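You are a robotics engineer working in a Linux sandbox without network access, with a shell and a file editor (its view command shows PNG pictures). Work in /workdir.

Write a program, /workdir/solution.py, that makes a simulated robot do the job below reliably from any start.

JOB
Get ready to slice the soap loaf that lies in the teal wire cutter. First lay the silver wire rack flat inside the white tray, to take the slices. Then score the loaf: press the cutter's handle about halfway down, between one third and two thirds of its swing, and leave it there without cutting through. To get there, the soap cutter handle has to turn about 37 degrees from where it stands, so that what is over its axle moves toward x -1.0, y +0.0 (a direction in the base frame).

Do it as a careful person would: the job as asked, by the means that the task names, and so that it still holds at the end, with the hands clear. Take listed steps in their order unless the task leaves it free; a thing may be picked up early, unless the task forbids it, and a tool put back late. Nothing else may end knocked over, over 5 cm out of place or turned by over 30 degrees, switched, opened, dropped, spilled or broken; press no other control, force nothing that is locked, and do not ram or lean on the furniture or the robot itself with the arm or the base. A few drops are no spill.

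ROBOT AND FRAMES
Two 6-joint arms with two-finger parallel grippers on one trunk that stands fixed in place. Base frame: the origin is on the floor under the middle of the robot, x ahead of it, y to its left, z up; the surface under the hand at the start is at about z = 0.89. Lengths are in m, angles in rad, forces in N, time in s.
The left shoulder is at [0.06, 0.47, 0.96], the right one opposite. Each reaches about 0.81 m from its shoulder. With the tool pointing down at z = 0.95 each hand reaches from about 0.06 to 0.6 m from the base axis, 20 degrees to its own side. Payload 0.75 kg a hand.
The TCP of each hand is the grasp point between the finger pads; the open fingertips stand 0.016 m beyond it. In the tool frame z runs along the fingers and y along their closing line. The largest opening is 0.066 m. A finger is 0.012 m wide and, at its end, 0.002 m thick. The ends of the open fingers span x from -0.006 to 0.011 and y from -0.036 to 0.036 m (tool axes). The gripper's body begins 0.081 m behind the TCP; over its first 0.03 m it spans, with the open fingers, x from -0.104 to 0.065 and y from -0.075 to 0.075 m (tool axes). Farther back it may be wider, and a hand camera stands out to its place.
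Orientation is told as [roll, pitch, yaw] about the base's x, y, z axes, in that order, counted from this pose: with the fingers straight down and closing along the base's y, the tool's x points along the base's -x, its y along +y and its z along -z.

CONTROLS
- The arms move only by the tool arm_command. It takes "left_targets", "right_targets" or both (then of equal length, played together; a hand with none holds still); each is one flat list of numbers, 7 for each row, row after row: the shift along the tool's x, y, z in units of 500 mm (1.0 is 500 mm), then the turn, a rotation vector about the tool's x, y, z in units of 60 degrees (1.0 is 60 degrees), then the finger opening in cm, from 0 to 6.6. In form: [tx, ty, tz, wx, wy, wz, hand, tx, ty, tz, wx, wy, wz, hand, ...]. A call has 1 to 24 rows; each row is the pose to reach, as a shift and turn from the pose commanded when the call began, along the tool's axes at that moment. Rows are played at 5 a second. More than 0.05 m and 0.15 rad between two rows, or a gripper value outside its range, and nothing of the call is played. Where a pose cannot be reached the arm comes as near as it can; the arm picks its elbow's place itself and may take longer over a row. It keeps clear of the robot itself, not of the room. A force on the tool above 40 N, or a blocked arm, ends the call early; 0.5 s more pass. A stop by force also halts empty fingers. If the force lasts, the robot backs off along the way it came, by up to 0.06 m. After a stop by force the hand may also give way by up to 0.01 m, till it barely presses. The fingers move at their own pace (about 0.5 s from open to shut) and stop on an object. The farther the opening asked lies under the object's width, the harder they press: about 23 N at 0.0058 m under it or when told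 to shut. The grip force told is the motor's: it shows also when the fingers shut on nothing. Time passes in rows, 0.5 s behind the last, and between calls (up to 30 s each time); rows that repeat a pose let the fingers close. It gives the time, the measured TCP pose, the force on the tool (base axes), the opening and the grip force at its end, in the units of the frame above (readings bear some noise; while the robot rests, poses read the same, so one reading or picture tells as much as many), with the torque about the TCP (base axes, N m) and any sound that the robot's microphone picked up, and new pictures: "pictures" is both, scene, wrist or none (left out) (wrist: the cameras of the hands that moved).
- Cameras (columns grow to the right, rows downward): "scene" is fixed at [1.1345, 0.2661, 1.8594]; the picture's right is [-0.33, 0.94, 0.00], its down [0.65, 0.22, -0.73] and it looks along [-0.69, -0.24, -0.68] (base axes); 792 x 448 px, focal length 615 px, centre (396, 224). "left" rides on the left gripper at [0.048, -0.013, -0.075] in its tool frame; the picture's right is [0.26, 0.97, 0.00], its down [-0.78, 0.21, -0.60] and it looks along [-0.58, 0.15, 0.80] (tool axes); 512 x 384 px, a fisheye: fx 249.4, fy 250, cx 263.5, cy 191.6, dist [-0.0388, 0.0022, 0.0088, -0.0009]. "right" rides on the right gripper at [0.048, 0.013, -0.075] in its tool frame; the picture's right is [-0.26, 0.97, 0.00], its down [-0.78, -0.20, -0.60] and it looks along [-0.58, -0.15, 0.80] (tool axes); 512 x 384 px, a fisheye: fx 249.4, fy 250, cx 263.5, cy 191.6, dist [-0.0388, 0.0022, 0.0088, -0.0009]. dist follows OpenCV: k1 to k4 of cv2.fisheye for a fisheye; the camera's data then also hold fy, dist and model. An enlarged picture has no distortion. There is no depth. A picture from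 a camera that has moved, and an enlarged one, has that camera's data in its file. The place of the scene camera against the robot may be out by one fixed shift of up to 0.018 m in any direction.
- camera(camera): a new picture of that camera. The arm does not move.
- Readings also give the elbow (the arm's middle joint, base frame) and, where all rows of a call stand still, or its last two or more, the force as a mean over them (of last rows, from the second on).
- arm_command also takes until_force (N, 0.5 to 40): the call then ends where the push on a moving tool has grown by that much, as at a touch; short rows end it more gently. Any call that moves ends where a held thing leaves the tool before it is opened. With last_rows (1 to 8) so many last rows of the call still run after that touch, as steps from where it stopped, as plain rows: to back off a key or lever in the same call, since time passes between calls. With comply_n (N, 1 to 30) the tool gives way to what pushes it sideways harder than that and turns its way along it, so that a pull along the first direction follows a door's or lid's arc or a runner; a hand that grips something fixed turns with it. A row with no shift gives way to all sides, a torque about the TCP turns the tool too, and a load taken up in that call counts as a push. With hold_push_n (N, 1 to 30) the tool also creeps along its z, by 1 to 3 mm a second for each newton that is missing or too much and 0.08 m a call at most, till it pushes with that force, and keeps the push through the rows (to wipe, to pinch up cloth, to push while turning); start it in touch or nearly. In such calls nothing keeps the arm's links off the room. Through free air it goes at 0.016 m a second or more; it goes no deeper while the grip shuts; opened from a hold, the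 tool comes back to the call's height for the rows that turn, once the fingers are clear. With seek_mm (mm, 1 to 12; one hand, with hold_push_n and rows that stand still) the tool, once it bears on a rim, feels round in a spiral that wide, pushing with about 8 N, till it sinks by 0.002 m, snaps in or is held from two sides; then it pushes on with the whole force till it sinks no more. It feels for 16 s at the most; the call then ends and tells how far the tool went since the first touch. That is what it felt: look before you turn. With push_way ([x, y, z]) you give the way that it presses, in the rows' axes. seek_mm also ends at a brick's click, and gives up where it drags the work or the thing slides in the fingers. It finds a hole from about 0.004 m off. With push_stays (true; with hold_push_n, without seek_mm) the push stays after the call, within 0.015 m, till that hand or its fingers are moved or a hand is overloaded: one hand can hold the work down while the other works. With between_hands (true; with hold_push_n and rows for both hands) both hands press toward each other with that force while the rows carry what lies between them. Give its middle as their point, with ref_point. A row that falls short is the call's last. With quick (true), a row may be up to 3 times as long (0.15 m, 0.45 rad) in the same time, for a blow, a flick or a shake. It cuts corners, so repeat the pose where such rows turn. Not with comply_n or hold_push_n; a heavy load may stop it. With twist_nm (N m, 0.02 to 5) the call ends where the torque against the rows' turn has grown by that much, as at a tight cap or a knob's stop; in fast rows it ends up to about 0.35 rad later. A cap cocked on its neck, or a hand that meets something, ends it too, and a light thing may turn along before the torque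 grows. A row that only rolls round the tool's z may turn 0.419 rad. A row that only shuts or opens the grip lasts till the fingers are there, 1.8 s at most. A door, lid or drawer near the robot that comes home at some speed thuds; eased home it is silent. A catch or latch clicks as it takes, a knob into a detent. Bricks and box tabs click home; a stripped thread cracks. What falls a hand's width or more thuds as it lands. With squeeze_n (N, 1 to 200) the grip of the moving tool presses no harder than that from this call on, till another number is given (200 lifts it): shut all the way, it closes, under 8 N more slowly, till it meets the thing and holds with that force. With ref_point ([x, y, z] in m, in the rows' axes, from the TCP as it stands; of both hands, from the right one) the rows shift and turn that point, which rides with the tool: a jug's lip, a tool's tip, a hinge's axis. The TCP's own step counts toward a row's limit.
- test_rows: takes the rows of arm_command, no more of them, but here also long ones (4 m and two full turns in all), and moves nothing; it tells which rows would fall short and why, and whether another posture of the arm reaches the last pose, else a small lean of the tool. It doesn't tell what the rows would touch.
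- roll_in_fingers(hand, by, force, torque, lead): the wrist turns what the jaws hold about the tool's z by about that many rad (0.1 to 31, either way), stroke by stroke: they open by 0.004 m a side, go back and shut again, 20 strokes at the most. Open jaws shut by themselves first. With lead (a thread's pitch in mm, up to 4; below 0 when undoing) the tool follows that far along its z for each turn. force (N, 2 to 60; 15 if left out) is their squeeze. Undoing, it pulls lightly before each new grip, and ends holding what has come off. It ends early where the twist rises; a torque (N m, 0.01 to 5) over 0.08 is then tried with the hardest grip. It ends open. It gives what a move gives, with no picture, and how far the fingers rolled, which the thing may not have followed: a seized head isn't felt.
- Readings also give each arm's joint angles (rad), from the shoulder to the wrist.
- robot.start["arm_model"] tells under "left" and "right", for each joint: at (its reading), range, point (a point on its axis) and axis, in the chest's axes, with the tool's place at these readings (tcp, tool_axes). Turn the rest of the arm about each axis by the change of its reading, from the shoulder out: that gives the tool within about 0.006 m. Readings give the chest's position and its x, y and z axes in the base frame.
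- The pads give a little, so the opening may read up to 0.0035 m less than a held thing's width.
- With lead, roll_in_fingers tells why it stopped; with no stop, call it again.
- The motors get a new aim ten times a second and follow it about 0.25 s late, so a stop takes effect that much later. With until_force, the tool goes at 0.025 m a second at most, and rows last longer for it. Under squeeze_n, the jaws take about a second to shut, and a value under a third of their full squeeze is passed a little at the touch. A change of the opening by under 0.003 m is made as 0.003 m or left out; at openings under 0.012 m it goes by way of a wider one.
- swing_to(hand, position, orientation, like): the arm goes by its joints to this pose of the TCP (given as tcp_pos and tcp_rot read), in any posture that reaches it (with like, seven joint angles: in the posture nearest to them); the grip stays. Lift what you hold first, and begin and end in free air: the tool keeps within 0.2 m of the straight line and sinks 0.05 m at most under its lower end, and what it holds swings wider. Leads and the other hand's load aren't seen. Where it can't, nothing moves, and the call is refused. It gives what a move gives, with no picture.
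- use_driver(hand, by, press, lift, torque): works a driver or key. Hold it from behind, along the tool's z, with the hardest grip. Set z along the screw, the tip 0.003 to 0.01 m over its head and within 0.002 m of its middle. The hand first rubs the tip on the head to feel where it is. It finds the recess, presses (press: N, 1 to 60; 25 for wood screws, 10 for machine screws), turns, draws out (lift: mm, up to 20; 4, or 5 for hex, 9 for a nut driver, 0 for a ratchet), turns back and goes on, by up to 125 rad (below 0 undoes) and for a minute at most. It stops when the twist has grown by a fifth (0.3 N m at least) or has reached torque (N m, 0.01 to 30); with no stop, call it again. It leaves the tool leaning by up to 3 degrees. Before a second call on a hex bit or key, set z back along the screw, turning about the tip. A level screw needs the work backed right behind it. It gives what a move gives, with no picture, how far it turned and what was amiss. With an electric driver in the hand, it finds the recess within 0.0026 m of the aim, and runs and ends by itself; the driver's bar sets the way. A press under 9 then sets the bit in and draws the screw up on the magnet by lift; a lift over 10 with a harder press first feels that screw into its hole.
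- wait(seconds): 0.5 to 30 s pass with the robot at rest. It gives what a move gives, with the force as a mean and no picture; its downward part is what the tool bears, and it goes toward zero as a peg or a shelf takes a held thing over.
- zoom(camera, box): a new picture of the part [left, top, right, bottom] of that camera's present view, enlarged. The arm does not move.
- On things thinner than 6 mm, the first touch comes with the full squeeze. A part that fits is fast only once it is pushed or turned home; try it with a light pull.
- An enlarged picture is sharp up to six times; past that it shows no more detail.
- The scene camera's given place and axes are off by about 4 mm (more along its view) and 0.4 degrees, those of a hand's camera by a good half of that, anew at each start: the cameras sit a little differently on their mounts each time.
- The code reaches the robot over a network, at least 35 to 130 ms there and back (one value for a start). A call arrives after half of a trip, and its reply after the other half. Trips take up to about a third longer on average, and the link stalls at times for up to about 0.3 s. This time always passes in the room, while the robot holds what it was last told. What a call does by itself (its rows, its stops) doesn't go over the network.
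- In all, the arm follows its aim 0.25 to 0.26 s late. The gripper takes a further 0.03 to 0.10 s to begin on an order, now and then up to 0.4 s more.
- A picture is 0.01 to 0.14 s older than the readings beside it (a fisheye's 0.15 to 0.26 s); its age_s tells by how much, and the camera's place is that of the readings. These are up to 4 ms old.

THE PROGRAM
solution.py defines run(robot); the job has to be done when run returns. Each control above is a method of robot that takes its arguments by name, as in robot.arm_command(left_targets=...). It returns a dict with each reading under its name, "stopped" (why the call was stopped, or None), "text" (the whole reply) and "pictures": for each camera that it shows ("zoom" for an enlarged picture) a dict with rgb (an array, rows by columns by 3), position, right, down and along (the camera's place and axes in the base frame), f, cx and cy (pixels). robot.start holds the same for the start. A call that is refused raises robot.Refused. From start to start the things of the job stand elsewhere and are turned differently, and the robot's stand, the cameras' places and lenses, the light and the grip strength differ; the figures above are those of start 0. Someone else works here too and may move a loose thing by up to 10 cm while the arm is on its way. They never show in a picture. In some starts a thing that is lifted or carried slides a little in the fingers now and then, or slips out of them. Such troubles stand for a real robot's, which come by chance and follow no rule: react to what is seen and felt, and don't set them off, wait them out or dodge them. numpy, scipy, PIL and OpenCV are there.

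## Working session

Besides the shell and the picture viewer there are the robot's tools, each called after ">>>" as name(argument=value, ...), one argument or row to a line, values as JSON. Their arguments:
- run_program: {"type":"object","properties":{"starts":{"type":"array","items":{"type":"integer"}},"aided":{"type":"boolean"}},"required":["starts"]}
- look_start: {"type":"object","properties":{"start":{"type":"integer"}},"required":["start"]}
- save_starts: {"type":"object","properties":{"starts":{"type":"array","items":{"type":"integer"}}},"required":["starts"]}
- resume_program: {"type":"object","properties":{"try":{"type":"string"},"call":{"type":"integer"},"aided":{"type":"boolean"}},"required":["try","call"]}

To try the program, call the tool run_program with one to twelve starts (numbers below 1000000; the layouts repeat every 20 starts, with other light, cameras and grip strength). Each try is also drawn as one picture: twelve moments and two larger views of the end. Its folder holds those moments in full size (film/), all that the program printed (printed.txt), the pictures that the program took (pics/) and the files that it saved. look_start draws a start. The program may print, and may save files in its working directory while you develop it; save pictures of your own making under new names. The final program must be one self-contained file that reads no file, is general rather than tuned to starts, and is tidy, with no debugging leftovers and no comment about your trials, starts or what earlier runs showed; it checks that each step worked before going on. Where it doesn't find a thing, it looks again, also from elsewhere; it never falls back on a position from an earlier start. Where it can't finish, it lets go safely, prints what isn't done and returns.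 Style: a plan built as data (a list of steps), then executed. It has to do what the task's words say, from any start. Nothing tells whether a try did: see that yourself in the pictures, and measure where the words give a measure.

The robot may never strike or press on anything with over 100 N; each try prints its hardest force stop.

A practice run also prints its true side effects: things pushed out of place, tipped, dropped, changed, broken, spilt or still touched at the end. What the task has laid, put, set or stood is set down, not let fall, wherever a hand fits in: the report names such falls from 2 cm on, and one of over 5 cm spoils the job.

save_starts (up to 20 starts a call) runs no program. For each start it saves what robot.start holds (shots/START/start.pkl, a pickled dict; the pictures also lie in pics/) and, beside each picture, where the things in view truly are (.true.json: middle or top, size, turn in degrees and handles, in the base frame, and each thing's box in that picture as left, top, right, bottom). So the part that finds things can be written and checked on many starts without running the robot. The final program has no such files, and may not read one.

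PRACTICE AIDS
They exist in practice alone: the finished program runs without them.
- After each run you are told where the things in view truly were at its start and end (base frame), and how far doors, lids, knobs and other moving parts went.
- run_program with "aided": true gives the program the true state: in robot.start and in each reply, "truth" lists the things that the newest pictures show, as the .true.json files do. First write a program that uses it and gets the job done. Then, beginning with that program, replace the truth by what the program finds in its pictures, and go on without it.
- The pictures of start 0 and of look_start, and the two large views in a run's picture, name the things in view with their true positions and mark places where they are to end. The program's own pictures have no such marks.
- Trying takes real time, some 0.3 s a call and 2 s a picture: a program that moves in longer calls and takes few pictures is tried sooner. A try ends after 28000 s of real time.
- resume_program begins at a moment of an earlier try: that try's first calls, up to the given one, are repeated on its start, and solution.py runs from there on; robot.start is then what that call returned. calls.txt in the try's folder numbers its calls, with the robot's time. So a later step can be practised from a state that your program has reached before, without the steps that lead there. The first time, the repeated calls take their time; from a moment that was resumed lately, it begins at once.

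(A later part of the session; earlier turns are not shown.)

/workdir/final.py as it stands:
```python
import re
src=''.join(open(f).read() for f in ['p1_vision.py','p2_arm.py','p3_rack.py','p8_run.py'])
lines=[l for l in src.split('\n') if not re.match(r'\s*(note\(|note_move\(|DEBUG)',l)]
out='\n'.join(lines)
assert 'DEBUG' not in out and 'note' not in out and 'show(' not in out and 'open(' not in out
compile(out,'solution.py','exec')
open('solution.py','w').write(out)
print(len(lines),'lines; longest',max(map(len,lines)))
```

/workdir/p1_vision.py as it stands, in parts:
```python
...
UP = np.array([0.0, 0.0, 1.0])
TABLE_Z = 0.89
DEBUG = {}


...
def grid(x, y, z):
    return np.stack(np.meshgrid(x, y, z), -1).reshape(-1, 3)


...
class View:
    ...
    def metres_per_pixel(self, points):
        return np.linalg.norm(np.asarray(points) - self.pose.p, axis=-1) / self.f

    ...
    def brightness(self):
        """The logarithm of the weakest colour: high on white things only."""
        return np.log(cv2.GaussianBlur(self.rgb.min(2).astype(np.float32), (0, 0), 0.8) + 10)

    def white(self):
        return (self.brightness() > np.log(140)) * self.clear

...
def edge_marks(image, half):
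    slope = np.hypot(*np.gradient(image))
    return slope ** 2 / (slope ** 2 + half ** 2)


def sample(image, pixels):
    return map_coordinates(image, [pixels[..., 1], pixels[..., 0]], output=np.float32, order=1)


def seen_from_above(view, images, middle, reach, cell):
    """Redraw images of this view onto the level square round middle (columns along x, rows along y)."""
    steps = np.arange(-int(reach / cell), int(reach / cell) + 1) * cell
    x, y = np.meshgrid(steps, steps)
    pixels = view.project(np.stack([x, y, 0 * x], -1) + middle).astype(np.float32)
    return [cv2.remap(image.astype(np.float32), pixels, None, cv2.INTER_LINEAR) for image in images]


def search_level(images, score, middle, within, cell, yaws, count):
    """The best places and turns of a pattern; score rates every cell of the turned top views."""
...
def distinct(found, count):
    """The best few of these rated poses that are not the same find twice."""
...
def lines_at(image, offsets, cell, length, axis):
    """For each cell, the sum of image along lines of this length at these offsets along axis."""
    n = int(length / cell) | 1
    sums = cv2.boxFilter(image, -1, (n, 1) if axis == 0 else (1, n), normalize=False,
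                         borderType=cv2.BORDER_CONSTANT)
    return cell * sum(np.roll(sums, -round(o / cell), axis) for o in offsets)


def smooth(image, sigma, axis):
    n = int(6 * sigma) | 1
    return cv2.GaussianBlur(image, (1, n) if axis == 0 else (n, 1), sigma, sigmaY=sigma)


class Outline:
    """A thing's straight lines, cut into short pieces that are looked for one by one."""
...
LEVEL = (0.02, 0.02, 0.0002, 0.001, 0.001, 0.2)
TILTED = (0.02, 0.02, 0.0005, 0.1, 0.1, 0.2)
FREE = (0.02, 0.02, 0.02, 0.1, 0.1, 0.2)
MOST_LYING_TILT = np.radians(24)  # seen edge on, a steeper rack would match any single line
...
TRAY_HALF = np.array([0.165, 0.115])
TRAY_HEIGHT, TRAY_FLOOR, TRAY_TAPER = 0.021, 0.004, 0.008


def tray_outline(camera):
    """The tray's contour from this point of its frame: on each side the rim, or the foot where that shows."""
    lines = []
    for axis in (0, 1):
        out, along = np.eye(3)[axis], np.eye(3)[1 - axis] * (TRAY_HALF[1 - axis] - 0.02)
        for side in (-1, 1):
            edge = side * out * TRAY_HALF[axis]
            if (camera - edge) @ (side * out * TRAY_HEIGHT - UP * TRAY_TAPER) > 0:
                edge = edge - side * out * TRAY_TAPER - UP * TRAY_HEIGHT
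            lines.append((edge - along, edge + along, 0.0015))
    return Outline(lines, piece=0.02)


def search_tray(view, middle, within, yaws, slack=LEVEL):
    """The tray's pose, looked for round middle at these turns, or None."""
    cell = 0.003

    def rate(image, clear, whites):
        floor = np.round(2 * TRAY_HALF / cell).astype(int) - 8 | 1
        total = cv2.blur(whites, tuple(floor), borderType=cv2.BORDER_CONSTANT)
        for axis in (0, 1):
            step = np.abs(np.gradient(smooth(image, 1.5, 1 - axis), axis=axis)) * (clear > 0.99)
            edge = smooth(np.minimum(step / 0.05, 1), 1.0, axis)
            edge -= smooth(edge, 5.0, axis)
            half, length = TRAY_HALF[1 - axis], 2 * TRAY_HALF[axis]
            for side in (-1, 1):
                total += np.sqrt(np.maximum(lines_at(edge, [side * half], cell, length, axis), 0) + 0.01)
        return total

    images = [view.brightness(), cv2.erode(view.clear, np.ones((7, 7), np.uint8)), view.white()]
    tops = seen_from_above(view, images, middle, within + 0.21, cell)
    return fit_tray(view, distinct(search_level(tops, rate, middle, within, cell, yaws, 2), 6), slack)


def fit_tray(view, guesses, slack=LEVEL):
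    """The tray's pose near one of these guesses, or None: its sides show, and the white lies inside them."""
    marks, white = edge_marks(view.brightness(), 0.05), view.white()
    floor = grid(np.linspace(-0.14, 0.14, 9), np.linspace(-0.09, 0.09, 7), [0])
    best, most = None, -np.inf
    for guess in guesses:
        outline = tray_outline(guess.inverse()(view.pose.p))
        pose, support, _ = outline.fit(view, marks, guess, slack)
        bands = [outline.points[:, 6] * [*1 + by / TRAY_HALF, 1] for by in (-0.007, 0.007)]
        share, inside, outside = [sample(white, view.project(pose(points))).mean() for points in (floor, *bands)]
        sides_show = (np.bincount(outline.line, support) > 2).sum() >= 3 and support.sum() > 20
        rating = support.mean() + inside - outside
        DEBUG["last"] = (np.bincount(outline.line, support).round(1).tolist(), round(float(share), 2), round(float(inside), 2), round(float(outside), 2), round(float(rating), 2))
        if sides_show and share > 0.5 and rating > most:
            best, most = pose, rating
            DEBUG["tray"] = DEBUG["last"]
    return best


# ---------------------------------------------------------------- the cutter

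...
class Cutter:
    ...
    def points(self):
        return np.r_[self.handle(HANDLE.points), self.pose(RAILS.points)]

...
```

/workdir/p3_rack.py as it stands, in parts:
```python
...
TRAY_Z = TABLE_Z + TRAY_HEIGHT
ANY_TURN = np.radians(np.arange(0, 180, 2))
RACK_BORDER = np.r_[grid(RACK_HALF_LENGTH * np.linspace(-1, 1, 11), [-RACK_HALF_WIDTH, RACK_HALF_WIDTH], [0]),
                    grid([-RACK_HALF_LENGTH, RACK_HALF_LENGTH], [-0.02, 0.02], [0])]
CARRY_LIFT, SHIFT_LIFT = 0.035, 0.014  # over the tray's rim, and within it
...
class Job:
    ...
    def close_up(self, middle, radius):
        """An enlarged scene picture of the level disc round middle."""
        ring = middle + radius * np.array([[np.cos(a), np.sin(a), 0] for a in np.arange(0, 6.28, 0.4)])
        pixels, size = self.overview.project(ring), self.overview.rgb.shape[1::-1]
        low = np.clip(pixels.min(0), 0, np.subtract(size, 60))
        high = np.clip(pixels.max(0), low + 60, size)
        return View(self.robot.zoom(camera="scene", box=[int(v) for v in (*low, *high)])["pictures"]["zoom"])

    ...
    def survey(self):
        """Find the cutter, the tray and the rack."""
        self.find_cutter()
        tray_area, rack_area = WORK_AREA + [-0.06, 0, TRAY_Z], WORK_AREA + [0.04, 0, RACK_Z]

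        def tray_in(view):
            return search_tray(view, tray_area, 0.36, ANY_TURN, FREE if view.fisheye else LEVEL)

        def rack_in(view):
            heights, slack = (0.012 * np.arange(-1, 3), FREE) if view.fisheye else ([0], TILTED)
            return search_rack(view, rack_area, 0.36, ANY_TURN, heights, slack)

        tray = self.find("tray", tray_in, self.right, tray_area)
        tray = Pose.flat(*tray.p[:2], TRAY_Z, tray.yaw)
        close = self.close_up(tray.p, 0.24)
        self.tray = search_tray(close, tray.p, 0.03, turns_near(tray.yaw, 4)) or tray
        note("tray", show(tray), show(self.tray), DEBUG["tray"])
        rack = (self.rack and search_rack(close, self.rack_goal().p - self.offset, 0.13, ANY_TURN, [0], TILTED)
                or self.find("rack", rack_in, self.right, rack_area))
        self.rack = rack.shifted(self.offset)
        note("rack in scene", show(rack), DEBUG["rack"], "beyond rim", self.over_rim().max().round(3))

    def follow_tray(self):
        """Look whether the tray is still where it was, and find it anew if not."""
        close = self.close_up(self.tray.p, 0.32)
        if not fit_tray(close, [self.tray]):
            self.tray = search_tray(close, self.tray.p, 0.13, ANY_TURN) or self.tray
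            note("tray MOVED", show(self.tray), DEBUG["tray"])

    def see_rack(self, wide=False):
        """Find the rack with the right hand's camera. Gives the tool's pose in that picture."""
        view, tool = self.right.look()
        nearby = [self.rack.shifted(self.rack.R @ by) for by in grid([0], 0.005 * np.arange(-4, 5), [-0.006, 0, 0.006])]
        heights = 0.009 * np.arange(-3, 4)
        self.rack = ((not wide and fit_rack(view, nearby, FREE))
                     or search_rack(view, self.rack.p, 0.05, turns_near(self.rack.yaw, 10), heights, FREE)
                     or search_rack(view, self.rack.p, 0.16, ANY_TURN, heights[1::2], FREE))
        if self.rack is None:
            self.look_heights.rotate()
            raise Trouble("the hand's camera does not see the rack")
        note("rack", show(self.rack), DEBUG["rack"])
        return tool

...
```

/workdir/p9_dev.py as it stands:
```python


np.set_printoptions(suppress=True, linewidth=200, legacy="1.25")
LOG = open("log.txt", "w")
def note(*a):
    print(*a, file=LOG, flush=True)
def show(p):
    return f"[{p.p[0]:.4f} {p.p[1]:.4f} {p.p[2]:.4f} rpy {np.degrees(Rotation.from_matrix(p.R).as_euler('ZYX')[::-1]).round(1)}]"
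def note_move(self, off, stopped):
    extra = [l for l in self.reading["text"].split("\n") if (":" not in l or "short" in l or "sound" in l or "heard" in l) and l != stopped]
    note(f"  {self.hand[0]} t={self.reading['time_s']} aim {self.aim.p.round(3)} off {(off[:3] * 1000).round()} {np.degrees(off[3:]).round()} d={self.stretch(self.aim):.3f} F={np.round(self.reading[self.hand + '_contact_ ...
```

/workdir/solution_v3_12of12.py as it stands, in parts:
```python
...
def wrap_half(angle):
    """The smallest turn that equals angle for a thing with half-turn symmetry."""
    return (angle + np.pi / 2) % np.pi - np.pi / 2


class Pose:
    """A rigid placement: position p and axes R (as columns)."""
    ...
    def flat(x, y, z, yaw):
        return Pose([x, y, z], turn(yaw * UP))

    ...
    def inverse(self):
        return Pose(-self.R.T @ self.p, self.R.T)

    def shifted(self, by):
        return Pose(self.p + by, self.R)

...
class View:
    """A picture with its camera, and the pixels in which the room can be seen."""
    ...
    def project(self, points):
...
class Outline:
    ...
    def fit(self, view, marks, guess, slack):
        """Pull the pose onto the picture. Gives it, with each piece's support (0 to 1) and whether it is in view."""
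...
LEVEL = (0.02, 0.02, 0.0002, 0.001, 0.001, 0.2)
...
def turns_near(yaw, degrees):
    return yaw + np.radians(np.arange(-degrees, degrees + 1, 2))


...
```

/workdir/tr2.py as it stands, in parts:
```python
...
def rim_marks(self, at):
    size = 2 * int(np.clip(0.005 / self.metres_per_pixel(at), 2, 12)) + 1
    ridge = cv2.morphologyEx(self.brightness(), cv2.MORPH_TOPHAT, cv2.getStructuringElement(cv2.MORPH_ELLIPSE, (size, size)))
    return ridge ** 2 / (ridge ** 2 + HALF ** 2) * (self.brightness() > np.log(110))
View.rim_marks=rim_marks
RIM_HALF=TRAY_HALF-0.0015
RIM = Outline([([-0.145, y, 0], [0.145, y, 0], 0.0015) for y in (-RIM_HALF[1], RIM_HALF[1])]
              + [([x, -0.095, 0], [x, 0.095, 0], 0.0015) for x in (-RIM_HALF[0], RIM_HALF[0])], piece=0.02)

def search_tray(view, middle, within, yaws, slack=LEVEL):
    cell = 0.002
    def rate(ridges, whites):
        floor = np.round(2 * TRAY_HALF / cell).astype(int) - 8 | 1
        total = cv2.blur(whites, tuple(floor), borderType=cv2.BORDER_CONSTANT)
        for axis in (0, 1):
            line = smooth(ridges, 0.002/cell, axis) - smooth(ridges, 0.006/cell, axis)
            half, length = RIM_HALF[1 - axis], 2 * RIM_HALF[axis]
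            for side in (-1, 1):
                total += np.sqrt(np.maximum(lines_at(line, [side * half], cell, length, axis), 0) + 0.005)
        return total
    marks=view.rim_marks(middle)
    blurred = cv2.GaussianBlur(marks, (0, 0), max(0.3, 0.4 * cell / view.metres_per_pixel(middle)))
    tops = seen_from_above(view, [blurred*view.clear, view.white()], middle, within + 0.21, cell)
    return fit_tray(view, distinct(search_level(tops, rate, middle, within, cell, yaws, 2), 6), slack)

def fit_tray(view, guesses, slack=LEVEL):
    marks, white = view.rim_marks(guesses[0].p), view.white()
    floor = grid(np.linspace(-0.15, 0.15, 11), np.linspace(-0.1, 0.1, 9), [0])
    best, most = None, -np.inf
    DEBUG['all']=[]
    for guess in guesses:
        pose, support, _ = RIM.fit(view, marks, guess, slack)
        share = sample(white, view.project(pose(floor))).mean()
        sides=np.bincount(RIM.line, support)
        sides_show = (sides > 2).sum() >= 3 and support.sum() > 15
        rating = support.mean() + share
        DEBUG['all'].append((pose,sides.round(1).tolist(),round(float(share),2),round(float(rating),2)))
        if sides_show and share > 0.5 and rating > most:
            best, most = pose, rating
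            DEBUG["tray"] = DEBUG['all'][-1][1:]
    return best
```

```bash
cd /workdir && sed -i 's/RIM_HALF=TRAY_HALF-0.0015/RIM_HALF=TRAY_HALF-0.003/; s#smooth(ridges, 0.002/cell, axis) - smooth(ridges, 0.006/cell, axis)#smooth(ridges, 0.003/cell, axis) - smooth(ridges, 0.008/cell, axis)#' tr2.py && python - <<'EOF'
s=open('/workdir/tr2.py').read()
s=s.replace("slack=LEVEL","slack=(0.02,0.02,0.015,0.001,0.001,0.2)")
s=s.replace("""        pose, support, _ = RIM.fit(view, marks, guess, slack)
""","""        pose, support, _ = RIM.fit(view, marks, guess, slack)
        ray = pose.p - view.pose.p
        pose = pose.shifted(ray * (guess.p[2] - pose.p[2]) / ray[2])
""")
open('/workdir/tr2.py','w').write(s)
EOF
cat > evtray3.py <<'EOF'
import json, sys, pickle, importlib, time, numpy as np
from PIL import Image
from multiprocessing import Pool
import cv2; cv2.setNumThreads(1)
S=importlib.import_module(sys.argv[1])
def load(f):
    d=json.load(open(f+'.json')); d['rgb']=np.array(Image.open(f+'.png').convert('RGB')); return S.View(d)
def err(r,t):
    if t is None: return None
    T=S.Pose.flat(*r['p'],r['yaw']); e=T.inverse()(t.p)
    return np.array([e[0]*1000,e[1]*1000,np.degrees(S.wrap_half(t.yaw-r['yaw']))])
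def one(a):
    r,(e0,_)=a
    g=S.Pose.flat(*r['p'],r['yaw'])@S.Pose.flat(e0[0]/1000,e0[1]/1000,0,np.radians(e0[2]))
    t=S.search_tray(load(r['zoom']),g.p,0.1,S.turns_near(g.yaw,6))
    others=[(a[3]) for a in S.DEBUG['all'] if t and np.linalg.norm(a[0].p-t.p)>0.012]
    return err(r,t),t and S.DEBUG.get('tray'),max(others,default=0)
if __name__=='__main__':
    R=list(zip(pickle.load(open('trayset.pkl','rb')),pickle.load(open('ev_sol_new_dev.pkl','rb'))))
    R=[a for a in R if a[0]['zoom'] and not any(k in a[0]['dir'] for k in ('002_','023_'))]
    with Pool(2) as p: E=p.map(one,R,chunksize=4)
    pickle.dump((R,E),open('ev_'+sys.argv[1]+'.pkl','wb'))
    n=0
    for (r,_),(b,db,o) in zip(R,E):
        if (b is None or np.hypot(*b[:2])>7 or db[2]-o<0.15) and n<30: n+=1; print(r['zoom'],None if b is None else b.round(0),db,o)
    d=np.array([np.hypot(*e[0][:2]) for e in E if e[0] is not None]); print(len(E),len(d),np.percentile(d,[50,90,95,99,100]).round(1))
    print('  support',np.percentile([sum(e[1][0]) for e in E if e[1]],[0,1,5,10,50]).round(1))
    print('  share',np.percentile([e[1][1] for e in E if e[1]],[0,1,5,10,50]).round(2))
    print('  margin',np.percentile([e[1][2]-e[2] for e in E if e[1]],[0,1,5,10,50]).round(2))
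EOF
time python evtray3.py tr2
```

```text
runs/012_start12/pics/002_zoom [3. 7. 0.] ([13.9, 14.0, 5.0, 9.9], 0.99, 1.88) 1.55
runs/012_start12/pics/016_zoom [3. 7. 0.] ([13.9, 14.0, 5.0, 9.9], 0.99, 1.88) 1.55
runs/012_start12/pics/066_zoom [3. 7. 0.] ([13.9, 14.0, 4.9, 10.0], 0.88, 1.77) 1.57
runs/020_start4/pics/097_zoom [-1.  3.  1.] ([12.5, 13.5, 3.8, 9.8], 0.96, 1.79) 1.65
runs/021_start6/pics/006_zoom [ 1. -7.  1.] ([13.6, 13.2, 9.6, 9.8], 1.0, 1.96) 1.57
runs/021_start6/pics/049_zoom [ 1. -8.  1.] ([12.1, 13.2, 9.7, 9.9], 0.99, 1.93) 1.65
runs/021_start6/pics/092_zoom [ 1. -7.  1.] ([13.6, 12.7, 9.7, 9.8], 0.97, 1.93) 1.52
runs/024_start104/pics/098_zoom [-3.  6.  1.] ([13.9, 13.7, 10.0, 9.9], 0.98, 1.97) 1.57
runs/024_start104/pics/121_zoom [-3.  6.  1.] ([13.9, 13.8, 10.0, 9.9], 1.0, 1.99) 1.54
runs/024_start104/pics/155_zoom [-3.  8.  1.] ([13.9, 14.0, 10.0, 9.9], 0.97, 1.97) 1.56
runs/024_start104/pics/186_zoom [-4.  8.  1.] ([13.9, 14.0, 10.0, 9.9], 0.96, 1.96) 1.59
runs/028_start110/pics/002_zoom None None 0
runs/028_start110/pics/021_zoom None None 0
runs/028_start110/pics/074_zoom None None 0
runs/028_start118/pics/188_zoom [1. 2. 0.] ([13.8, 12.7, 2.8, 8.0], 0.86, 1.64) 1.53
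runs/028_start123/pics/002_zoom [-6.  7. -0.] ([13.8, 13.9, 10.0, 9.8], 1.0, 1.99) 1.58
runs/028_start123/pics/060_zoom [-6.  7. -0.] ([13.8, 13.9, 10.0, 9.8], 0.95, 1.94) 1.54
runs/030_start125/pics/106_zoom [ 2. -1. -0.] ([7.1, 13.6, 4.2, 8.9], 0.92, 1.62) 1.49
runs/030_start125/pics/177_zoom [ 2. -2. -0.] ([7.6, 13.6, 3.5, 7.2], 0.9, 1.57) 1.47
runs/030_start133/pics/117_zoom [3. 8. 1.] ([13.5, 13.2, 9.8, 9.6], 0.97, 1.93) 1.53
277 274 [3.3 6.3 6.8 8.3 9.8]
  support [31.9 33.6 38.3 42.1 46.7]
  share [0.67 0.78 0.83 0.9  0.98]
  margin [0.1  0.14 0.22 0.26 0.39]
real	0m36.331s
user	1m10.219s
sys	0m1.252s
```

```bash
cd /workdir && cat > t22.py <<'EOF'
import json, sys, pickle, numpy as np, cv2
from PIL import Image
import tr2 as S
def load(f):
    d=json.load(open(f+'.json')); d['rgb']=np.array(Image.open(f+'.png').convert('RGB')); return S.View(d)
R={r['zoom']:r for r in pickle.load(open('trayset.pkl','rb'))}
W=Image.new('RGB',(1584,448*2))
for i,f in enumerate(['runs/028_start110/pics/002_zoom','runs/030_start125/pics/177_zoom']):
    z=load(f); r=R[f]
    t=S.search_tray(z,r['p'],0.1,S.turns_near(r['yaw'],6)); print([((a[0].p-r['p']).round(3),a[1:]) for a in S.DEBUG['all']])
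    W.paste(Image.fromarray(z.rgb),(0,448*i)); W.paste(Image.fromarray((z.rim_marks(r['p'])*255).astype(np.uint8)),(792,448*i))
    print(z.rgb[tuple(z.project(r['p']).astype(int)[::-1])])
W.save('m0.png')
EOF
python t22.py
```

```text
[(array([0.002, 0.002, 0.   ]), ([2.8, 1.4, 6.7, 0.2], 0.99, 1.22)), (array([0.028, 0.004, 0.   ]), ([9.0, 0.2, 6.8, 0.6], 0.91, 1.25)), (array([0.002, 0.002, 0.   ]), ([2.9, 1.3, 6.7, 0.5], 1.0, 1.24)), (array([0.01 , 0.001, 0.   ]), ([1.7, 0.5, 4.3, 1.4], 1.0, 1.16)), (array([0.014, 0.009, 0.   ]), ([3.6, 0.3, 3.1, 0.7], 0.96, 1.12)), (array([-0.005,  0.004,  0.   ]), ([1.3, 0.4, 5.0, 1.1], 1.0, 1.16))]
[252 252 253]
[(array([0.002, 0.002, 0.   ]), ([7.6, 13.6, 3.5, 7.2], 0.9, 1.57)), (array([0.002, 0.052, 0.   ]), ([5.2, 13.3, 0.8, 7.5], 0.91, 1.47)), (array([0.065, 0.001, 0.   ]), ([0.7, 7.8, 4.9, 2.8], 0.9, 1.24)), (array([0.002, 0.052, 0.   ]), ([5.2, 13.3, 0.8, 7.5], 0.91, 1.47)), (array([0.002, 0.002, 0.   ]), ([7.6, 13.6, 3.5, 7.2], 0.9, 1.57)), (array([0.008, 0.049, 0.   ]), ([3.1, 3.7, 1.7, 3.1], 0.9, 1.14))]
[238 219 205]
```

View /workdir/m0.png

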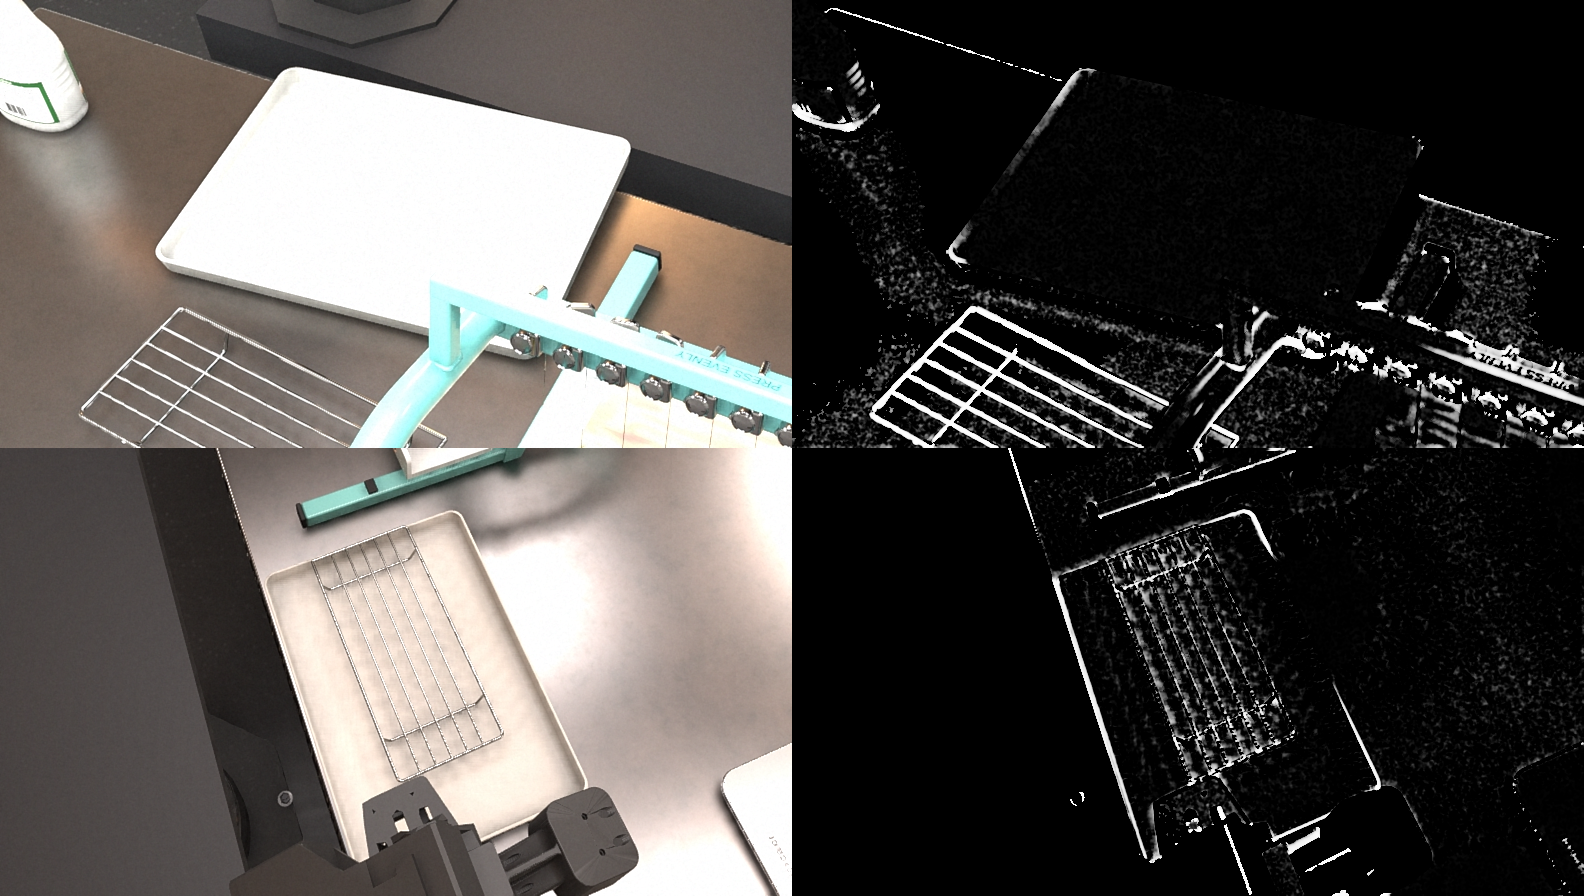

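```bash
cd /workdir && python - <<'EOF'
s=open('p1_vision.py').read()
s=s.replace('''    def white(self):
''','''    def white_ridges(self, at):
        """How much each pixel looks like the top of a thin white wall at the distance of this point."""
        size = 2 * int(np.clip(0.005 / self.metres_per_pixel(at), 2, 12)) + 1
        image = self.brightness()
        ridge = cv2.morphologyEx(image, cv2.MORPH_TOPHAT, cv2.getStructuringElement(cv2.MORPH_ELLIPSE, (size, size)))
        return ridge ** 2 / (ridge ** 2 + 0.04 ** 2) * (image > np.log(110))

    def white(self):
''')
old=s[s.index("TRAY_HEIGHT, TRAY_FLOOR, TRAY_TAPER ="):s.index("def fit_tray(")]
new='''TRAY_HEIGHT, TRAY_FLOOR, TRAY_TAPER = 0.021, 0.004, 0.008
TRAY_INSIDE = grid(np.linspace(-0.14, 0.14, 9), np.linspace(-0.09, 0.09, 7), [0])
RIM_HALF = TRAY_HALF - 0.003
RIM = Outline([([-0.145, y, 0], [0.145, y, 0], 0.0015) for y in (-RIM_HALF[1], RIM_HALF[1])]
              + [([x, -0.095, 0], [x, 0.095, 0], 0.0015) for x in (-RIM_HALF[0], RIM_HALF[0])], piece=0.02)
ANY_SIZE = (0.02, 0.02, 0.015, 0.001, 0.001, 0.2)


def tray_outline(camera):
    """The tray's contour from this point of its frame: on each side the rim, or the foot where that shows."""
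    lines = []
    for axis in (0, 1):
        out, along = np.eye(3)[axis], np.eye(3)[1 - axis] * (TRAY_HALF[1 - axis] - 0.02)
        for side in (-1, 1):
            edge = side * out * TRAY_HALF[axis]
            if (camera - edge) @ (side * out * TRAY_HEIGHT - UP * TRAY_TAPER) > 0:
                edge = edge - side * out * TRAY_TAPER - UP * TRAY_HEIGHT
            lines.append((edge - along, edge + along, 0.0015))
    return Outline(lines, piece=0.02)


def rate_box(whites, sides, half, cell):
    """For each cell, how well it is the middle of a white box; sides holds the marks of its lines along x and y."""
    total = cv2.blur(whites, tuple(np.round((2 * half - 0.024) / cell).astype(int) | 1), borderType=cv2.BORDER_CONSTANT)
    for axis in (0, 1):
        for offset in (-half[1 - axis], half[1 - axis]):
            total += np.sqrt(np.maximum(lines_at(sides[axis], [offset], cell, 2 * half[axis], axis), 0) + 0.01)
    return total


def search_rim(view, middle, within):
    """The tray's pose by the bright line of its rim, or None. This needs a close view that is not overexposed."""
    cell = 0.003
    marks, white = view.white_ridges(middle), view.white()
    blurred = cv2.GaussianBlur(marks, (0, 0), max(0.3, 0.4 * cell / view.metres_per_pixel(middle)))

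    def rate(ridges, whites):
        return rate_box(whites, [smooth(ridges, 1.0, axis) - smooth(ridges, 2.7, axis) for axis in (0, 1)], RIM_HALF, cell)

    tops = seen_from_above(view, [blurred * view.clear, white], middle, within + 0.21, cell)
    best, most = None, -np.inf
    for guess in distinct(search_level(tops, rate, middle, within, cell, ANY_TURN, 2), 8):
        pose, support, _ = RIM.fit(view, marks, guess, ANY_SIZE)
        share = sample(white, view.project(pose(TRAY_INSIDE))).mean()
        sides_show = np.bincount(RIM.line, support).min() > 2 and support.mean() > 0.55
        DEBUG["rimlast"] = (np.bincount(RIM.line, support).round(1).tolist(), round(float(share), 2))
        if sides_show and share > 0.5 and support.mean() + share > most:
            ray = pose.p - view.pose.p
            best, most = Pose.flat(*view.pose.p + ray * (middle[2] - view.pose.p[2]) / ray[2], pose.yaw), support.mean() + share
            DEBUG["tray"] = ("rim", *DEBUG["rimlast"])
    return best


def search_tray(view, middle, within, yaws, slack=LEVEL):
    """The tray's pose by its contour, looked for round middle at these turns, or None."""
    cell = 0.003

    def rate(image, clear, whites):
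        sides = []
        for axis in (0, 1):
            step = np.abs(np.gradient(smooth(image, 1.5, 1 - axis), axis=axis)) * (clear > 0.99)
            edge = smooth(np.minimum(step / 0.05, 1), 1.0, axis)
            sides.append(edge - smooth(edge, 5.0, axis))
        return rate_box(whites, sides, TRAY_HALF, cell)

    images = [view.brightness(), cv2.erode(view.clear, np.ones((7, 7), np.uint8)), view.white()]
    tops = seen_from_above(view, images, middle, within + 0.21, cell)
    return fit_tray(view, distinct(search_level(tops, rate, middle, within, cell, yaws, 2), 6), slack)


'''
s=s.replace(old,new)
s=s.replace('''    floor = grid(np.linspace(-0.14, 0.14, 9), np.linspace(-0.09, 0.09, 7), [0])
''','')
s=s.replace("for points in (floor, *bands)]","for points in (TRAY_INSIDE, *bands)]")
s=s.replace('''DEBUG = {}
''','''ANY_TURN = np.radians(np.arange(0, 180, 2))
DEBUG = {}
''')
open('p1_vision.py','w').write(s)
s=open('p3_rack.py').read()
s=s.replace("ANY_TURN = np.radians(np.arange(0, 180, 2))\n","")
open('p3_rack.py','w').write(s)
EOF
cat p1_vision.py p2_arm.py p3_rack.py p8_run.py p9_dev.py > sol4_dev.py
cat > evtray4.py <<'EOF'
import json, sys, pickle, importlib, time, glob, numpy as np
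from PIL import Image
from multiprocessing import Pool
import cv2; cv2.setNumThreads(1)
import sol4_dev as S
def load(f):
    d=json.load(open(f+'.json')); d['rgb']=np.array(Image.open(f+'.png').convert('RGB')); return S.View(d)
def err(r,t):
    if t is None: return None
    T=S.Pose.flat(*r['p'],r['yaw']); e=T.inverse()(t.p)
    return np.array([e[0]*1000,e[1]*1000,np.degrees(S.wrap_half(t.yaw-r['yaw']))])
def one(a):
    r,f,kind=a
    z=load(f)
    if kind=='follow' and np.linalg.norm(z.project(r['p'])-[396,224])>60: return 'skip'
    rng=np.random.default_rng(abs(hash(f))%1000); d=rng.uniform(-0.06,0.06,3)*[1,1,0]
    t0=time.process_time()
    t=S.search_rim(z,r['p']+d,0.13); dt=time.process_time()-t0
    old=None
    if kind=='follow':
        T=S.Pose.flat(*r['p'],r['yaw']); db=t and S.DEBUG.get('tray')
        old='same' if S.fit_tray(z,[T]) else err(r,S.search_tray(z,T.p,0.13,S.ANY_TURN))
        return err(r,t),db,dt,old
    return err(r,t),t and S.DEBUG.get('tray'),dt,old
if __name__=='__main__':
    R=[r for r in pickle.load(open('trayset.pkl','rb')) if r['zoom'] and not any(k in r['dir'] for k in ('002_','023_'))]
    J=[(r,r['zoom'],'survey') for r in R]; used={r['zoom'] for r in R}
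    for d,r in {r['dir']:r for r in R}.items():
        if d>='runs/024': J+=[(r,f[:-4],'follow') for f in sorted(glob.glob(d+'/pics/*zoom.png')) if f[:-4] not in used]
    with Pool(2) as p: E=p.map(one,J,chunksize=4)
    for kind in ('survey','follow'):
        X=[(j,e) for j,e in zip(J,E) if j[2]==kind and e!='skip']
        print(kind,len(X),'found',sum(e[0] is not None for _,e in X),'time',np.mean([e[2] for _,e in X]).round(2))
        print('  err',np.percentile([np.hypot(*e[0][:2]) for _,e in X if e[0] is not None],[50,90,99,100]).round(1))
        for j,e in X:
            if (e[0] is None and kind=='survey') or (e[0] is not None and np.hypot(*e[0][:2])>10): print('  ',j[1],e[:2])
            if kind=='follow' and isinstance(e[3],np.ndarray): print('   contour',j[1],e[3].round(),'rim',e[0])
        if kind=='follow': print('  contour same',sum(isinstance(e[3],str) for _,e in X),'none',sum(e[3] is None for _,e in X))
EOF
time python evtray4.py
```

```text
survey 277 found 274 time 0.35
  err [3.3 6.3 8.3 9.8]
   runs/028_start110/pics/002_zoom (None, None)
   runs/028_start110/pics/021_zoom (None, None)
   runs/028_start110/pics/074_zoom (None, None)
follow 145 found 126 time 0.36
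  err [2.6 6.1 9.1 9.6]
   contour runs/028_start118/pics/160_zoom [-73.  -6.   4.] rim None
   contour runs/028_start123/pics/022_zoom [-9.  7. -0.] rim [-6.10457508  7.37359693 -0.1498367 ]
   contour runs/028_start123/pics/047_zoom [-8.  7. -0.] rim [-6.13446635  6.94088872 -0.10525089]
  contour same 142 none 0
real	1m22.769s
user	2m41.933s
sys	0m1.524s
```

```bash
cd /workdir && python - <<'EOF'
s=open('p3_rack.py').read()
s=s.replace("return search_tray(view, tray_area, 0.36, ANY_TURN, FREE if view.fisheye else LEVEL)","return search_tray(view, tray_area, 0.36, FREE if view.fisheye else LEVEL)")
s=s.replace("self.tray = search_tray(close, tray.p, 0.03, turns_near(tray.yaw, 4)) or tray","self.tray = search_rim(close, tray.p, 0.1) or tray")
old=s[s.index("    def follow_tray(self):"):s.index("    def see_rack(")]
new='''    def follow_tray(self):
        """Look whether the tray has been moved, and take its new place if so."""
        seen = search_rim(self.close_up(self.tray.p, 0.32), self.tray.p, 0.13)
        if seen and (np.linalg.norm(seen.p - self.tray.p) > 0.012 or abs(wrap_half(seen.yaw - self.tray.yaw)) > 0.07):
            self.tray = seen
            note("tray MOVED", show(self.tray), DEBUG["tray"])

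'''
s=s.replace(old,new)
open('p3_rack.py','w').write(s)
s=open('p1_vision.py').read()
old=s[s.index("def rate_box("):s.index("# ---------------------------------------------------------------- the cutter")]
new='''def rate_box(whites, sides, half, cell):
    """For each cell, how well it is the middle of a white box; sides holds the marks of its lines along x and y."""
    floor = np.round(2 * half / cell).astype(int) - 8 | 1
    total = cv2.blur(whites, tuple(floor), borderType=cv2.BORDER_CONSTANT)
    for axis in (0, 1):
        for offset in (-half[1 - axis], half[1 - axis]):
            total += np.sqrt(np.maximum(lines_at(sides[axis], [offset], cell, 2 * half[axis], axis), 0) + 0.01)
    return total


def search_tray(view, middle, within, slack):
    """The tray's rough pose round middle, or None: the sides of its contour show, and the white lies inside them."""
    cell = 0.003
    marks, white = edge_marks(view.brightness(), 0.05), view.white()

    def rate(image, clear, whites):
        sides = []
        for axis in (0, 1):
            step = np.abs(np.gradient(smooth(image, 1.5, 1 - axis), axis=axis)) * (clear > 0.99)
            edge = smooth(np.minimum(step / 0.05, 1), 1.0, axis)
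            sides.append(edge - smooth(edge, 5.0, axis))
        return rate_box(whites, sides, TRAY_HALF, cell)

    images = [view.brightness(), cv2.erode(view.clear, np.ones((7, 7), np.uint8)), white]
    tops = seen_from_above(view, images, middle, within + 0.21, cell)
    best, most = None, -np.inf
    for guess in distinct(search_level(tops, rate, middle, within, cell, ANY_TURN, 2), 6):
        outline = tray_outline(guess.inverse()(view.pose.p))
        pose, support, _ = outline.fit(view, marks, guess, slack)
        bands = [outline.points[:, 6] * [*1 + by / TRAY_HALF, 1] for by in (-0.007, 0.007)]
        share, inside, outside = [sample(white, view.project(pose(points))).mean() for points in (TRAY_INSIDE, *bands)]
        sides_show = (np.bincount(outline.line, support) > 2).sum() >= 3 and support.sum() > 20
        rating = support.mean() + inside - outside
        if sides_show and share > 0.5 and rating > most:
            best, most = pose, rating
            DEBUG["tray"] = ("contour", np.bincount(outline.line, support).round(1).tolist(), round(float(share), 2))
    return best


def search_rim(view, middle, within):
    """The tray's exact pose round middle by the bright line of its rim; None where that is hidden or overexposed."""
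    cell = 0.003
    marks, white = view.white_ridges(middle), view.white()
    blurred = cv2.GaussianBlur(marks, (0, 0), max(0.3, 0.4 * cell / view.metres_per_pixel(middle)))

    def rate(ridges, whites):
        sides = [smooth(ridges, 1.0, axis) - smooth(ridges, 2.7, axis) for axis in (0, 1)]
        return rate_box(whites, sides, RIM_HALF, cell)

    tops = seen_from_above(view, [blurred * view.clear, white], middle, within + 0.21, cell)
    best, most = None, -np.inf
    for guess in distinct(search_level(tops, rate, middle, within, cell, ANY_TURN, 2), 8):
        pose, support, _ = RIM.fit(view, marks, guess, ANY_HEIGHT)
        share = sample(white, view.project(pose(TRAY_INSIDE))).mean()
        sides_show = np.bincount(RIM.line, support).min() > 2 and support.mean() > 0.55
        rating = support.mean() + share
        if sides_show and share > 0.5 and rating > most:
            ray = pose.p - view.pose.p
            best, most = Pose.flat(*pose.p + ray * (middle[2] - pose.p[2]) / ray[2], pose.yaw), rating
            DEBUG["tray"] = ("rim", np.bincount(RIM.line, support).round(1).tolist(), round(float(share), 2))
    return best


'''
s=s.replace(old,new)
s=s.replace("ANY_SIZE = (0.02, 0.02, 0.015, 0.001, 0.001, 0.2)\n","")
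s=s.replace("TILTED = (0.02, 0.02, 0.0005, 0.1, 0.1, 0.2)\n","ANY_HEIGHT = (0.02, 0.02, 0.015, 0.001, 0.001, 0.2)\nTILTED = (0.02, 0.02, 0.0005, 0.1, 0.1, 0.2)\n")
open('p1_vision.py','w').write(s)
EOF
grep -n "fit_tray\|search_tray\|search_rim" p*.py | grep -v "_v3\|_old"
cat p1_vision.py p2_arm.py p3_rack.py p8_run.py p9_dev.py > sol4_dev.py
cat > evtray5.py <<'EOF'
import json, sys, pickle, time, numpy as np
from PIL import Image
from multiprocessing import Pool
import cv2; cv2.setNumThreads(1)
import sol4_dev as S
def load(f):
    d=json.load(open(f+'.json')); d['rgb']=np.array(Image.open(f+'.png').convert('RGB')); return S.View(d)
def err(r,t):
    if t is None: return None
    T=S.Pose.flat(*r['p'],r['yaw']); e=T.inverse()(t.p)
    return np.array([e[0]*1000,e[1]*1000,np.degrees(S.wrap_half(t.yaw-r['yaw']))])
def one(r):
    t0=S.search_tray(load(r['scene']),S.WORK_AREA+[-0.06,0,S.TRAY_Z],0.36,S.LEVEL)
    t=t0
    if r['zoom'] and t0:
        t0=S.Pose.flat(*t0.p[:2],S.TRAY_Z,t0.yaw)
        t=S.search_rim(load(r['zoom']),t0.p,0.1) or t0
    return err(r,t)
if __name__=='__main__':
    R=[r for r in pickle.load(open('trayset.pkl','rb')) if not any(k in r['dir'] for k in ('002_','023_'))]
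    with Pool(2) as p: E=p.map(one,R,chunksize=4)
    for z in (True,False):
        X=[(r,e) for r,e in zip(R,E) if (r['zoom'] is not None)==z]
        print('with zoom' if z else 'overview only',len(X),sum(e is None for _,e in X),np.percentile([np.hypot(*e[:2]) for _,e in X if e is not None],[50,90,99,100]).round(1), np.max([abs(e[2]) for _,e in X if e is not None]).round(1))
EOF
time python evtray5.py; python final.py
```

```text
p1_vision.py:368:def search_tray(view, middle, within, slack):
p1_vision.py:397:def search_rim(view, middle, within):
p3_rack.py:188:            return search_tray(view, tray_area, 0.36, FREE if view.fisheye else LEVEL)
p3_rack.py:197:        self.tray = search_rim(close, tray.p, 0.1) or tray
p3_rack.py:206:        seen = search_rim(self.close_up(self.tray.p, 0.32), self.tray.p, 0.13)
with zoom 277 0 [3.3 6.3 8.3 9.8] 1.2
overview only 80 0 [ 2.6  4.9 12.5 15.1] 2.0
1228 lines; longest 120
real	3m3.694s
user	5m59.663s
sys	0m2.499s
```

>>> run_program(
  starts=[136,137,138,139,140,141,142,143,144,145,164,165],
)

```text
start 136: the program ran to its end; ended at 599 s after 322 calls; force stops 17, the hardest at 40 N; side effects: none; picture: runs/031_start136/film.png
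truly, at the start (base frame, m): wire drying rack middle [0.659, -0.358, 0.901], turned -163.0 degrees; white drying tray top [0.355, -0.321, 0.894], turned 88.0 degrees; soap cutter handle middle [0.636, 0.1, 1.049], turned to 74.0 degrees (shut 0.0, open 74.0); alcohol spray bottle trigger middle [0.38, -0.609, 1.07], turned to -0.0 degrees (shut 0.0, open 20.0); soap loaf middle [0.442, 0.504, 0.939], turned -166.0 degrees; alcohol spray bottle middle [0.38, -0.64, 1.002], turned -90.0 degrees; soap loaf middle [0.471, 0.411, 0.939], turned -166.0 degrees; drying tray middle [0.355, -0.321, 0.901], turned 88.0 degrees; scrap tub middle [0.4, 0.74, 0.93], turned 93.0 degrees
truly, at the end (base frame, m): wire drying rack middle [0.358, -0.325, 0.905], turned -92.0 degrees; white drying tray top [0.355, -0.321, 0.894], turned 88.0 degrees; soap cutter handle middle [0.559, 0.1, 1.048], turned to 38.1 degrees (shut 0.0, open 74.0); alcohol spray bottle trigger middle [0.38, -0.609, 1.07], turned to -0.0 degrees (shut 0.0, open 20.0); alcohol spray bottle middle [0.38, -0.64, 1.002], turned -90.0 degrees; soap loaf middle [0.442, 0.504, 0.939], turned -166.0 degrees; tenth wire peg middle [0.445, 0.22, 1.075], turned to -0.0 degrees (shut 0.0, open 360.0); soap loaf middle [0.471, 0.411, 0.939], turned -166.0 degrees; ninth wire peg middle [0.445, 0.191, 1.075], turned to 0.0 degrees (shut 0.0, open 360.0); drying tray middle [0.355, -0.321, 0.901], turned 88.0 degrees; eighth wire peg middle [0.445, 0.163, 1.075], turned to -0.0 degrees (shut 0.0, open 360.0); seventh wire peg middle [0.445, 0.134, 1.075], turned to -0.0 degrees (shut 0.0, open 360.0); scrap tub middle [0.4, 0.74, 0.93], turned 93.0 degrees
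truly, parts that move: soap cutter handle turns from 0 (shut) to 74 (open) degrees: 74 at the start, 37.9 to 74.2 on the way, 38.1 at the end; alcohol spray bottle trigger turns from 0 (shut) to 20 (open) degrees: -0 at the start, -0 to -0 on the way, -0 at the end; kitchen scale tare button slides from 0 (shut) to 2 (open) mm: -0 at the start, -0 to -0 on the way, -0 at the end; ninth wire peg turns from 0 (shut) to 360 (open) degrees: 0 at the start, 0 to 0 on the way, 0 at the end; tenth wire peg turns from 0 (shut) to 360 (open) degrees: -0 at the start, -0 to -0 on the way, -0 at the end; eighth wire peg turns from 0 (shut) to 360 (open) degrees: -0 at the start, -0 to -0 on the way, -0 at the end; eleventh wire peg turns from 0 (shut) to 360 (open) degrees: -0 at the start, -0 to -0 on the way, -0 at the end; seventh wire peg turns from 0 (shut) to 360 (open) degrees: -0 at the start, -0 to -0 on the way, -0 at the end
Trouble: the rack has moved
Trouble: the right arm was stopped: stopped in row 5 (right hand): the force on the tool passed its limit at 40 N (the readings are from after the stop); the commanded pose is now the measured one
Trouble: the right arm was stopped: stopped in row 7 (right hand): the force on the tool passed its limit at 40 N (the readings are from after the stop); the commanded pose is now the measured one
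Trouble: the right arm was stopped: stopped in row 5 (right hand): the force on the tool passed its limit at 40 N (the readings are from after the stop); the commanded pose is now the measured one
Trouble: the right arm was stopped: stopped in row 6 (right hand): the force on the tool passed its limit at 40 N (the readings are from after the stop); the commanded pose is now the measured one
Trouble: the right arm was stopped: stopped in row 7 (right hand): the force on the tool passed its limit at 40 N (the readings are from after the stop); the commanded pose is now the measured one
Trouble: the right arm was stopped: stopped in row 7 (right hand): the force on the tool passed its limit at 40 N (the readings are from after the stop); the commanded pose is now the measured one
Trouble: the right arm was stopped: stopped in row 5 (right hand): the force on the tool passed its limit at 40 N (the readings are from after the stop); the commanded pose is now the measured one
Trouble: the right arm was stopped: stopped in row 5 (right hand): the held thing left the tool; the commanded pose is now the measured one
Trouble: the right arm was stopped: stopped in row 6 (right hand): the force on the tool passed its limit at 40 N (the readings are from after the stop); the commanded pose is now the measured one
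Done: lay the wire rack flat inside the tray
Done: press the cutter's handle halfway down

start 137: the program ran to its end; ended at 118 s after 71 calls; force stops 1, the hardest at 40 N; side effects: none; picture: runs/031_start137/film.png
truly, at the start (base frame, m): wire drying rack middle [0.676, -0.22, 0.901], turned -103.0 degrees; white drying tray top [0.378, -0.295, 0.894], turned 79.0 degrees; soap cutter handle middle [0.636, 0.15, 1.049], turned to 74.0 degrees (shut 0.0, open 74.0); alcohol spray bottle trigger middle [0.38, -0.559, 1.07], turned to -0.0 degrees (shut 0.0, open 20.0); alcohol spray bottle middle [0.38, -0.59, 1.002], turned -90.0 degrees; soap loaf middle [0.442, 0.554, 0.939], turned -166.0 degrees; soap loaf middle [0.471, 0.461, 0.939], turned -166.0 degrees; drying tray middle [0.378, -0.295, 0.901], turned 79.0 degrees; scrap tub middle [0.4, 0.79, 0.93], turned 93.0 degrees; soap loaf middle [0.519, 0.153, 0.954], turned 90.0 degrees
truly, at the end (base frame, m): wire drying rack middle [0.379, -0.301, 0.905], turned -95.0 degrees; white drying tray top [0.378, -0.295, 0.894], turned 79.0 degrees; soap cutter handle middle [0.562, 0.15, 1.049], turned to 39.5 degrees (shut 0.0, open 74.0); alcohol spray bottle trigger middle [0.38, -0.559, 1.07], turned to -0.0 degrees (shut 0.0, open 20.0); eleventh wire peg middle [0.449, 0.298, 1.079], turned to -0.0 degrees (shut 0.0, open 360.0); alcohol spray bottle middle [0.38, -0.59, 1.002], turned -90.0 degrees; tenth wire peg middle [0.449, 0.27, 1.079], turned to -0.0 degrees (shut 0.0, open 360.0); ninth wire peg middle [0.449, 0.241, 1.079], turned to 0.0 degrees (shut 0.0, open 360.0); soap loaf middle [0.442, 0.554, 0.939], turned -166.0 degrees; soap loaf middle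 [0.471, 0.461, 0.939], turned -166.0 degrees; eighth wire peg middle [0.449, 0.213, 1.079], turned to -0.0 degrees (shut 0.0, open 360.0); seventh wire peg middle [0.449, 0.184, 1.079], turned to -0.0 degrees (shut 0.0, open 360.0); drying tray middle [0.378, -0.295, 0.901], turned 79.0 degrees; sixth wire peg middle [0.449, 0.156, 1.079], turned to 0.0 degrees (shut 0.0, open 360.0); fifth wire peg middle [0.449, 0.127, 1.079], turned to 0.0 degrees (shut 0.0, open 360.0); fourth wire peg middle [0.449, 0.098, 1.079], turned to -0.0 degrees (shut 0.0, open 360.0)
truly, parts that move: soap cutter handle turns from 0 (shut) to 74 (open) degrees: 74 at the start, 39.3 to 75.1 on the way, 39.5 at the end; alcohol spray bottle trigger turns from 0 (shut) to 20 (open) degrees: -0 at the start, -0 to -0 on the way, -0 at the end; first wire peg turns from 0 (shut) to 360 (open) degrees: 0 at the start, 0 to 0 on the way, 0 at the end; second wire peg turns from 0 (shut) to 360 (open) degrees: -0 at the start, -0 to -0 on the way, -0 at the end; third wire peg turns from 0 (shut) to 360 (open) degrees: -0 at the start, -0 to -0 on the way, -0 at the end; fourth wire peg turns from 0 (shut) to 360 (open) degrees: -0 at the start, -0 to -0 on the way, -0 at the end; kitchen scale tare button slides from 0 (shut) to 2 (open) mm: -0 at the start, -0 to -0 on the way, -0 at the end; sixth wire peg turns from 0 (shut) to 360 (open) degrees: 0 at the start, 0 to 0 on the way, 0 at the end
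Done: lay the wire rack flat inside the tray
Done: press the cutter's handle halfway down

start 138: the program ran to its end; ended at 108 s after 63 calls; force stops 0; side effects: none; picture: runs/031_start138/film.png
truly, at the start (base frame, m): wire drying rack middle [0.672, -0.217, 0.901], turned -151.0 degrees; white drying tray top [0.371, -0.223, 0.894], turned -98.0 degrees; soap cutter handle middle [0.636, 0.2, 1.049], turned to 74.0 degrees (shut 0.0, open 74.0); alcohol spray bottle trigger middle [0.38, -0.509, 1.07], turned to -0.0 degrees (shut 0.0, open 20.0); alcohol spray bottle middle [0.38, -0.54, 1.002], turned -90.0 degrees; soap loaf middle [0.471, 0.511, 0.939], turned -166.0 degrees; eleventh wire peg middle [0.559, 0.348, 1.138], turned to -0.0 degrees (shut 0.0, open 360.0); soap loaf middle [0.442, 0.604, 0.939], turned -166.0 degrees; tenth wire peg middle [0.559, 0.32, 1.138], turned to -0.0 degrees (shut 0.0, open 360.0); eighth wire peg middle [0.559, 0.263, 1.138], turned to -0.0 degrees (shut 0.0, open 360.0); seventh wire peg middle [0.559, 0.234, 1.138], turned to -0.0 degrees (shut 0.0, open 360.0); drying tray middle [0.371, -0.223, 0.901], turned -98.0 degrees; soap loaf middle [0.519, 0.203, 0.954], turned 90.0 degrees; fourth wire peg middle [0.559, 0.148, 1.138], turned to -0.0 degrees (shut 0.0, open 360.0); wire soap cutter middle [0.474, 0.2, 0.922], turned 90.0 degrees; third wire peg middle [0.559, 0.12, 1.138], turned to -0.0 degrees (shut 0.0, open 360.0)
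truly, at the end (base frame, m): wire drying rack middle [0.369, -0.222, 0.905], turned -101.0 degrees; white drying tray top [0.371, -0.223, 0.894], turned -98.0 degrees; soap cutter handle middle [0.56, 0.2, 1.048], turned to 38.4 degrees (shut 0.0, open 74.0); alcohol spray bottle trigger middle [0.38, -0.509, 1.07], turned to -0.0 degrees (shut 0.0, open 20.0); eleventh wire peg middle [0.446, 0.348, 1.076], turned to -0.0 degrees (shut 0.0, open 360.0); tenth wire peg middle [0.446, 0.32, 1.076], turned to -0.0 degrees (shut 0.0, open 360.0); alcohol spray bottle middle [0.38, -0.54, 1.002], turned -90.0 degrees; ninth wire peg middle [0.446, 0.291, 1.076], turned to 0.0 degrees (shut 0.0, open 360.0); eighth wire peg middle [0.446, 0.263, 1.076], turned to -0.0 degrees (shut 0.0, open 360.0); seventh wire peg middle [0.446, 0.234, 1.076], turned to -0.0 degrees (shut 0.0, open 360.0); soap loaf middle [0.471, 0.511, 0.939], turned -166.0 degrees; soap loaf middle [0.442, 0.604, 0.939], turned -166.0 degrees; sixth wire peg middle [0.446, 0.206, 1.076], turned to 0.0 degrees (shut 0.0, open 360.0); fifth wire peg middle [0.446, 0.177, 1.076], turned to 0.0 degrees (shut 0.0, open 360.0); fourth wire peg middle [0.446, 0.148, 1.076], turned to -0.0 degrees (shut 0.0, open 360.0); drying tray middle [0.371, -0.223, 0.901], turned -98.0 degrees
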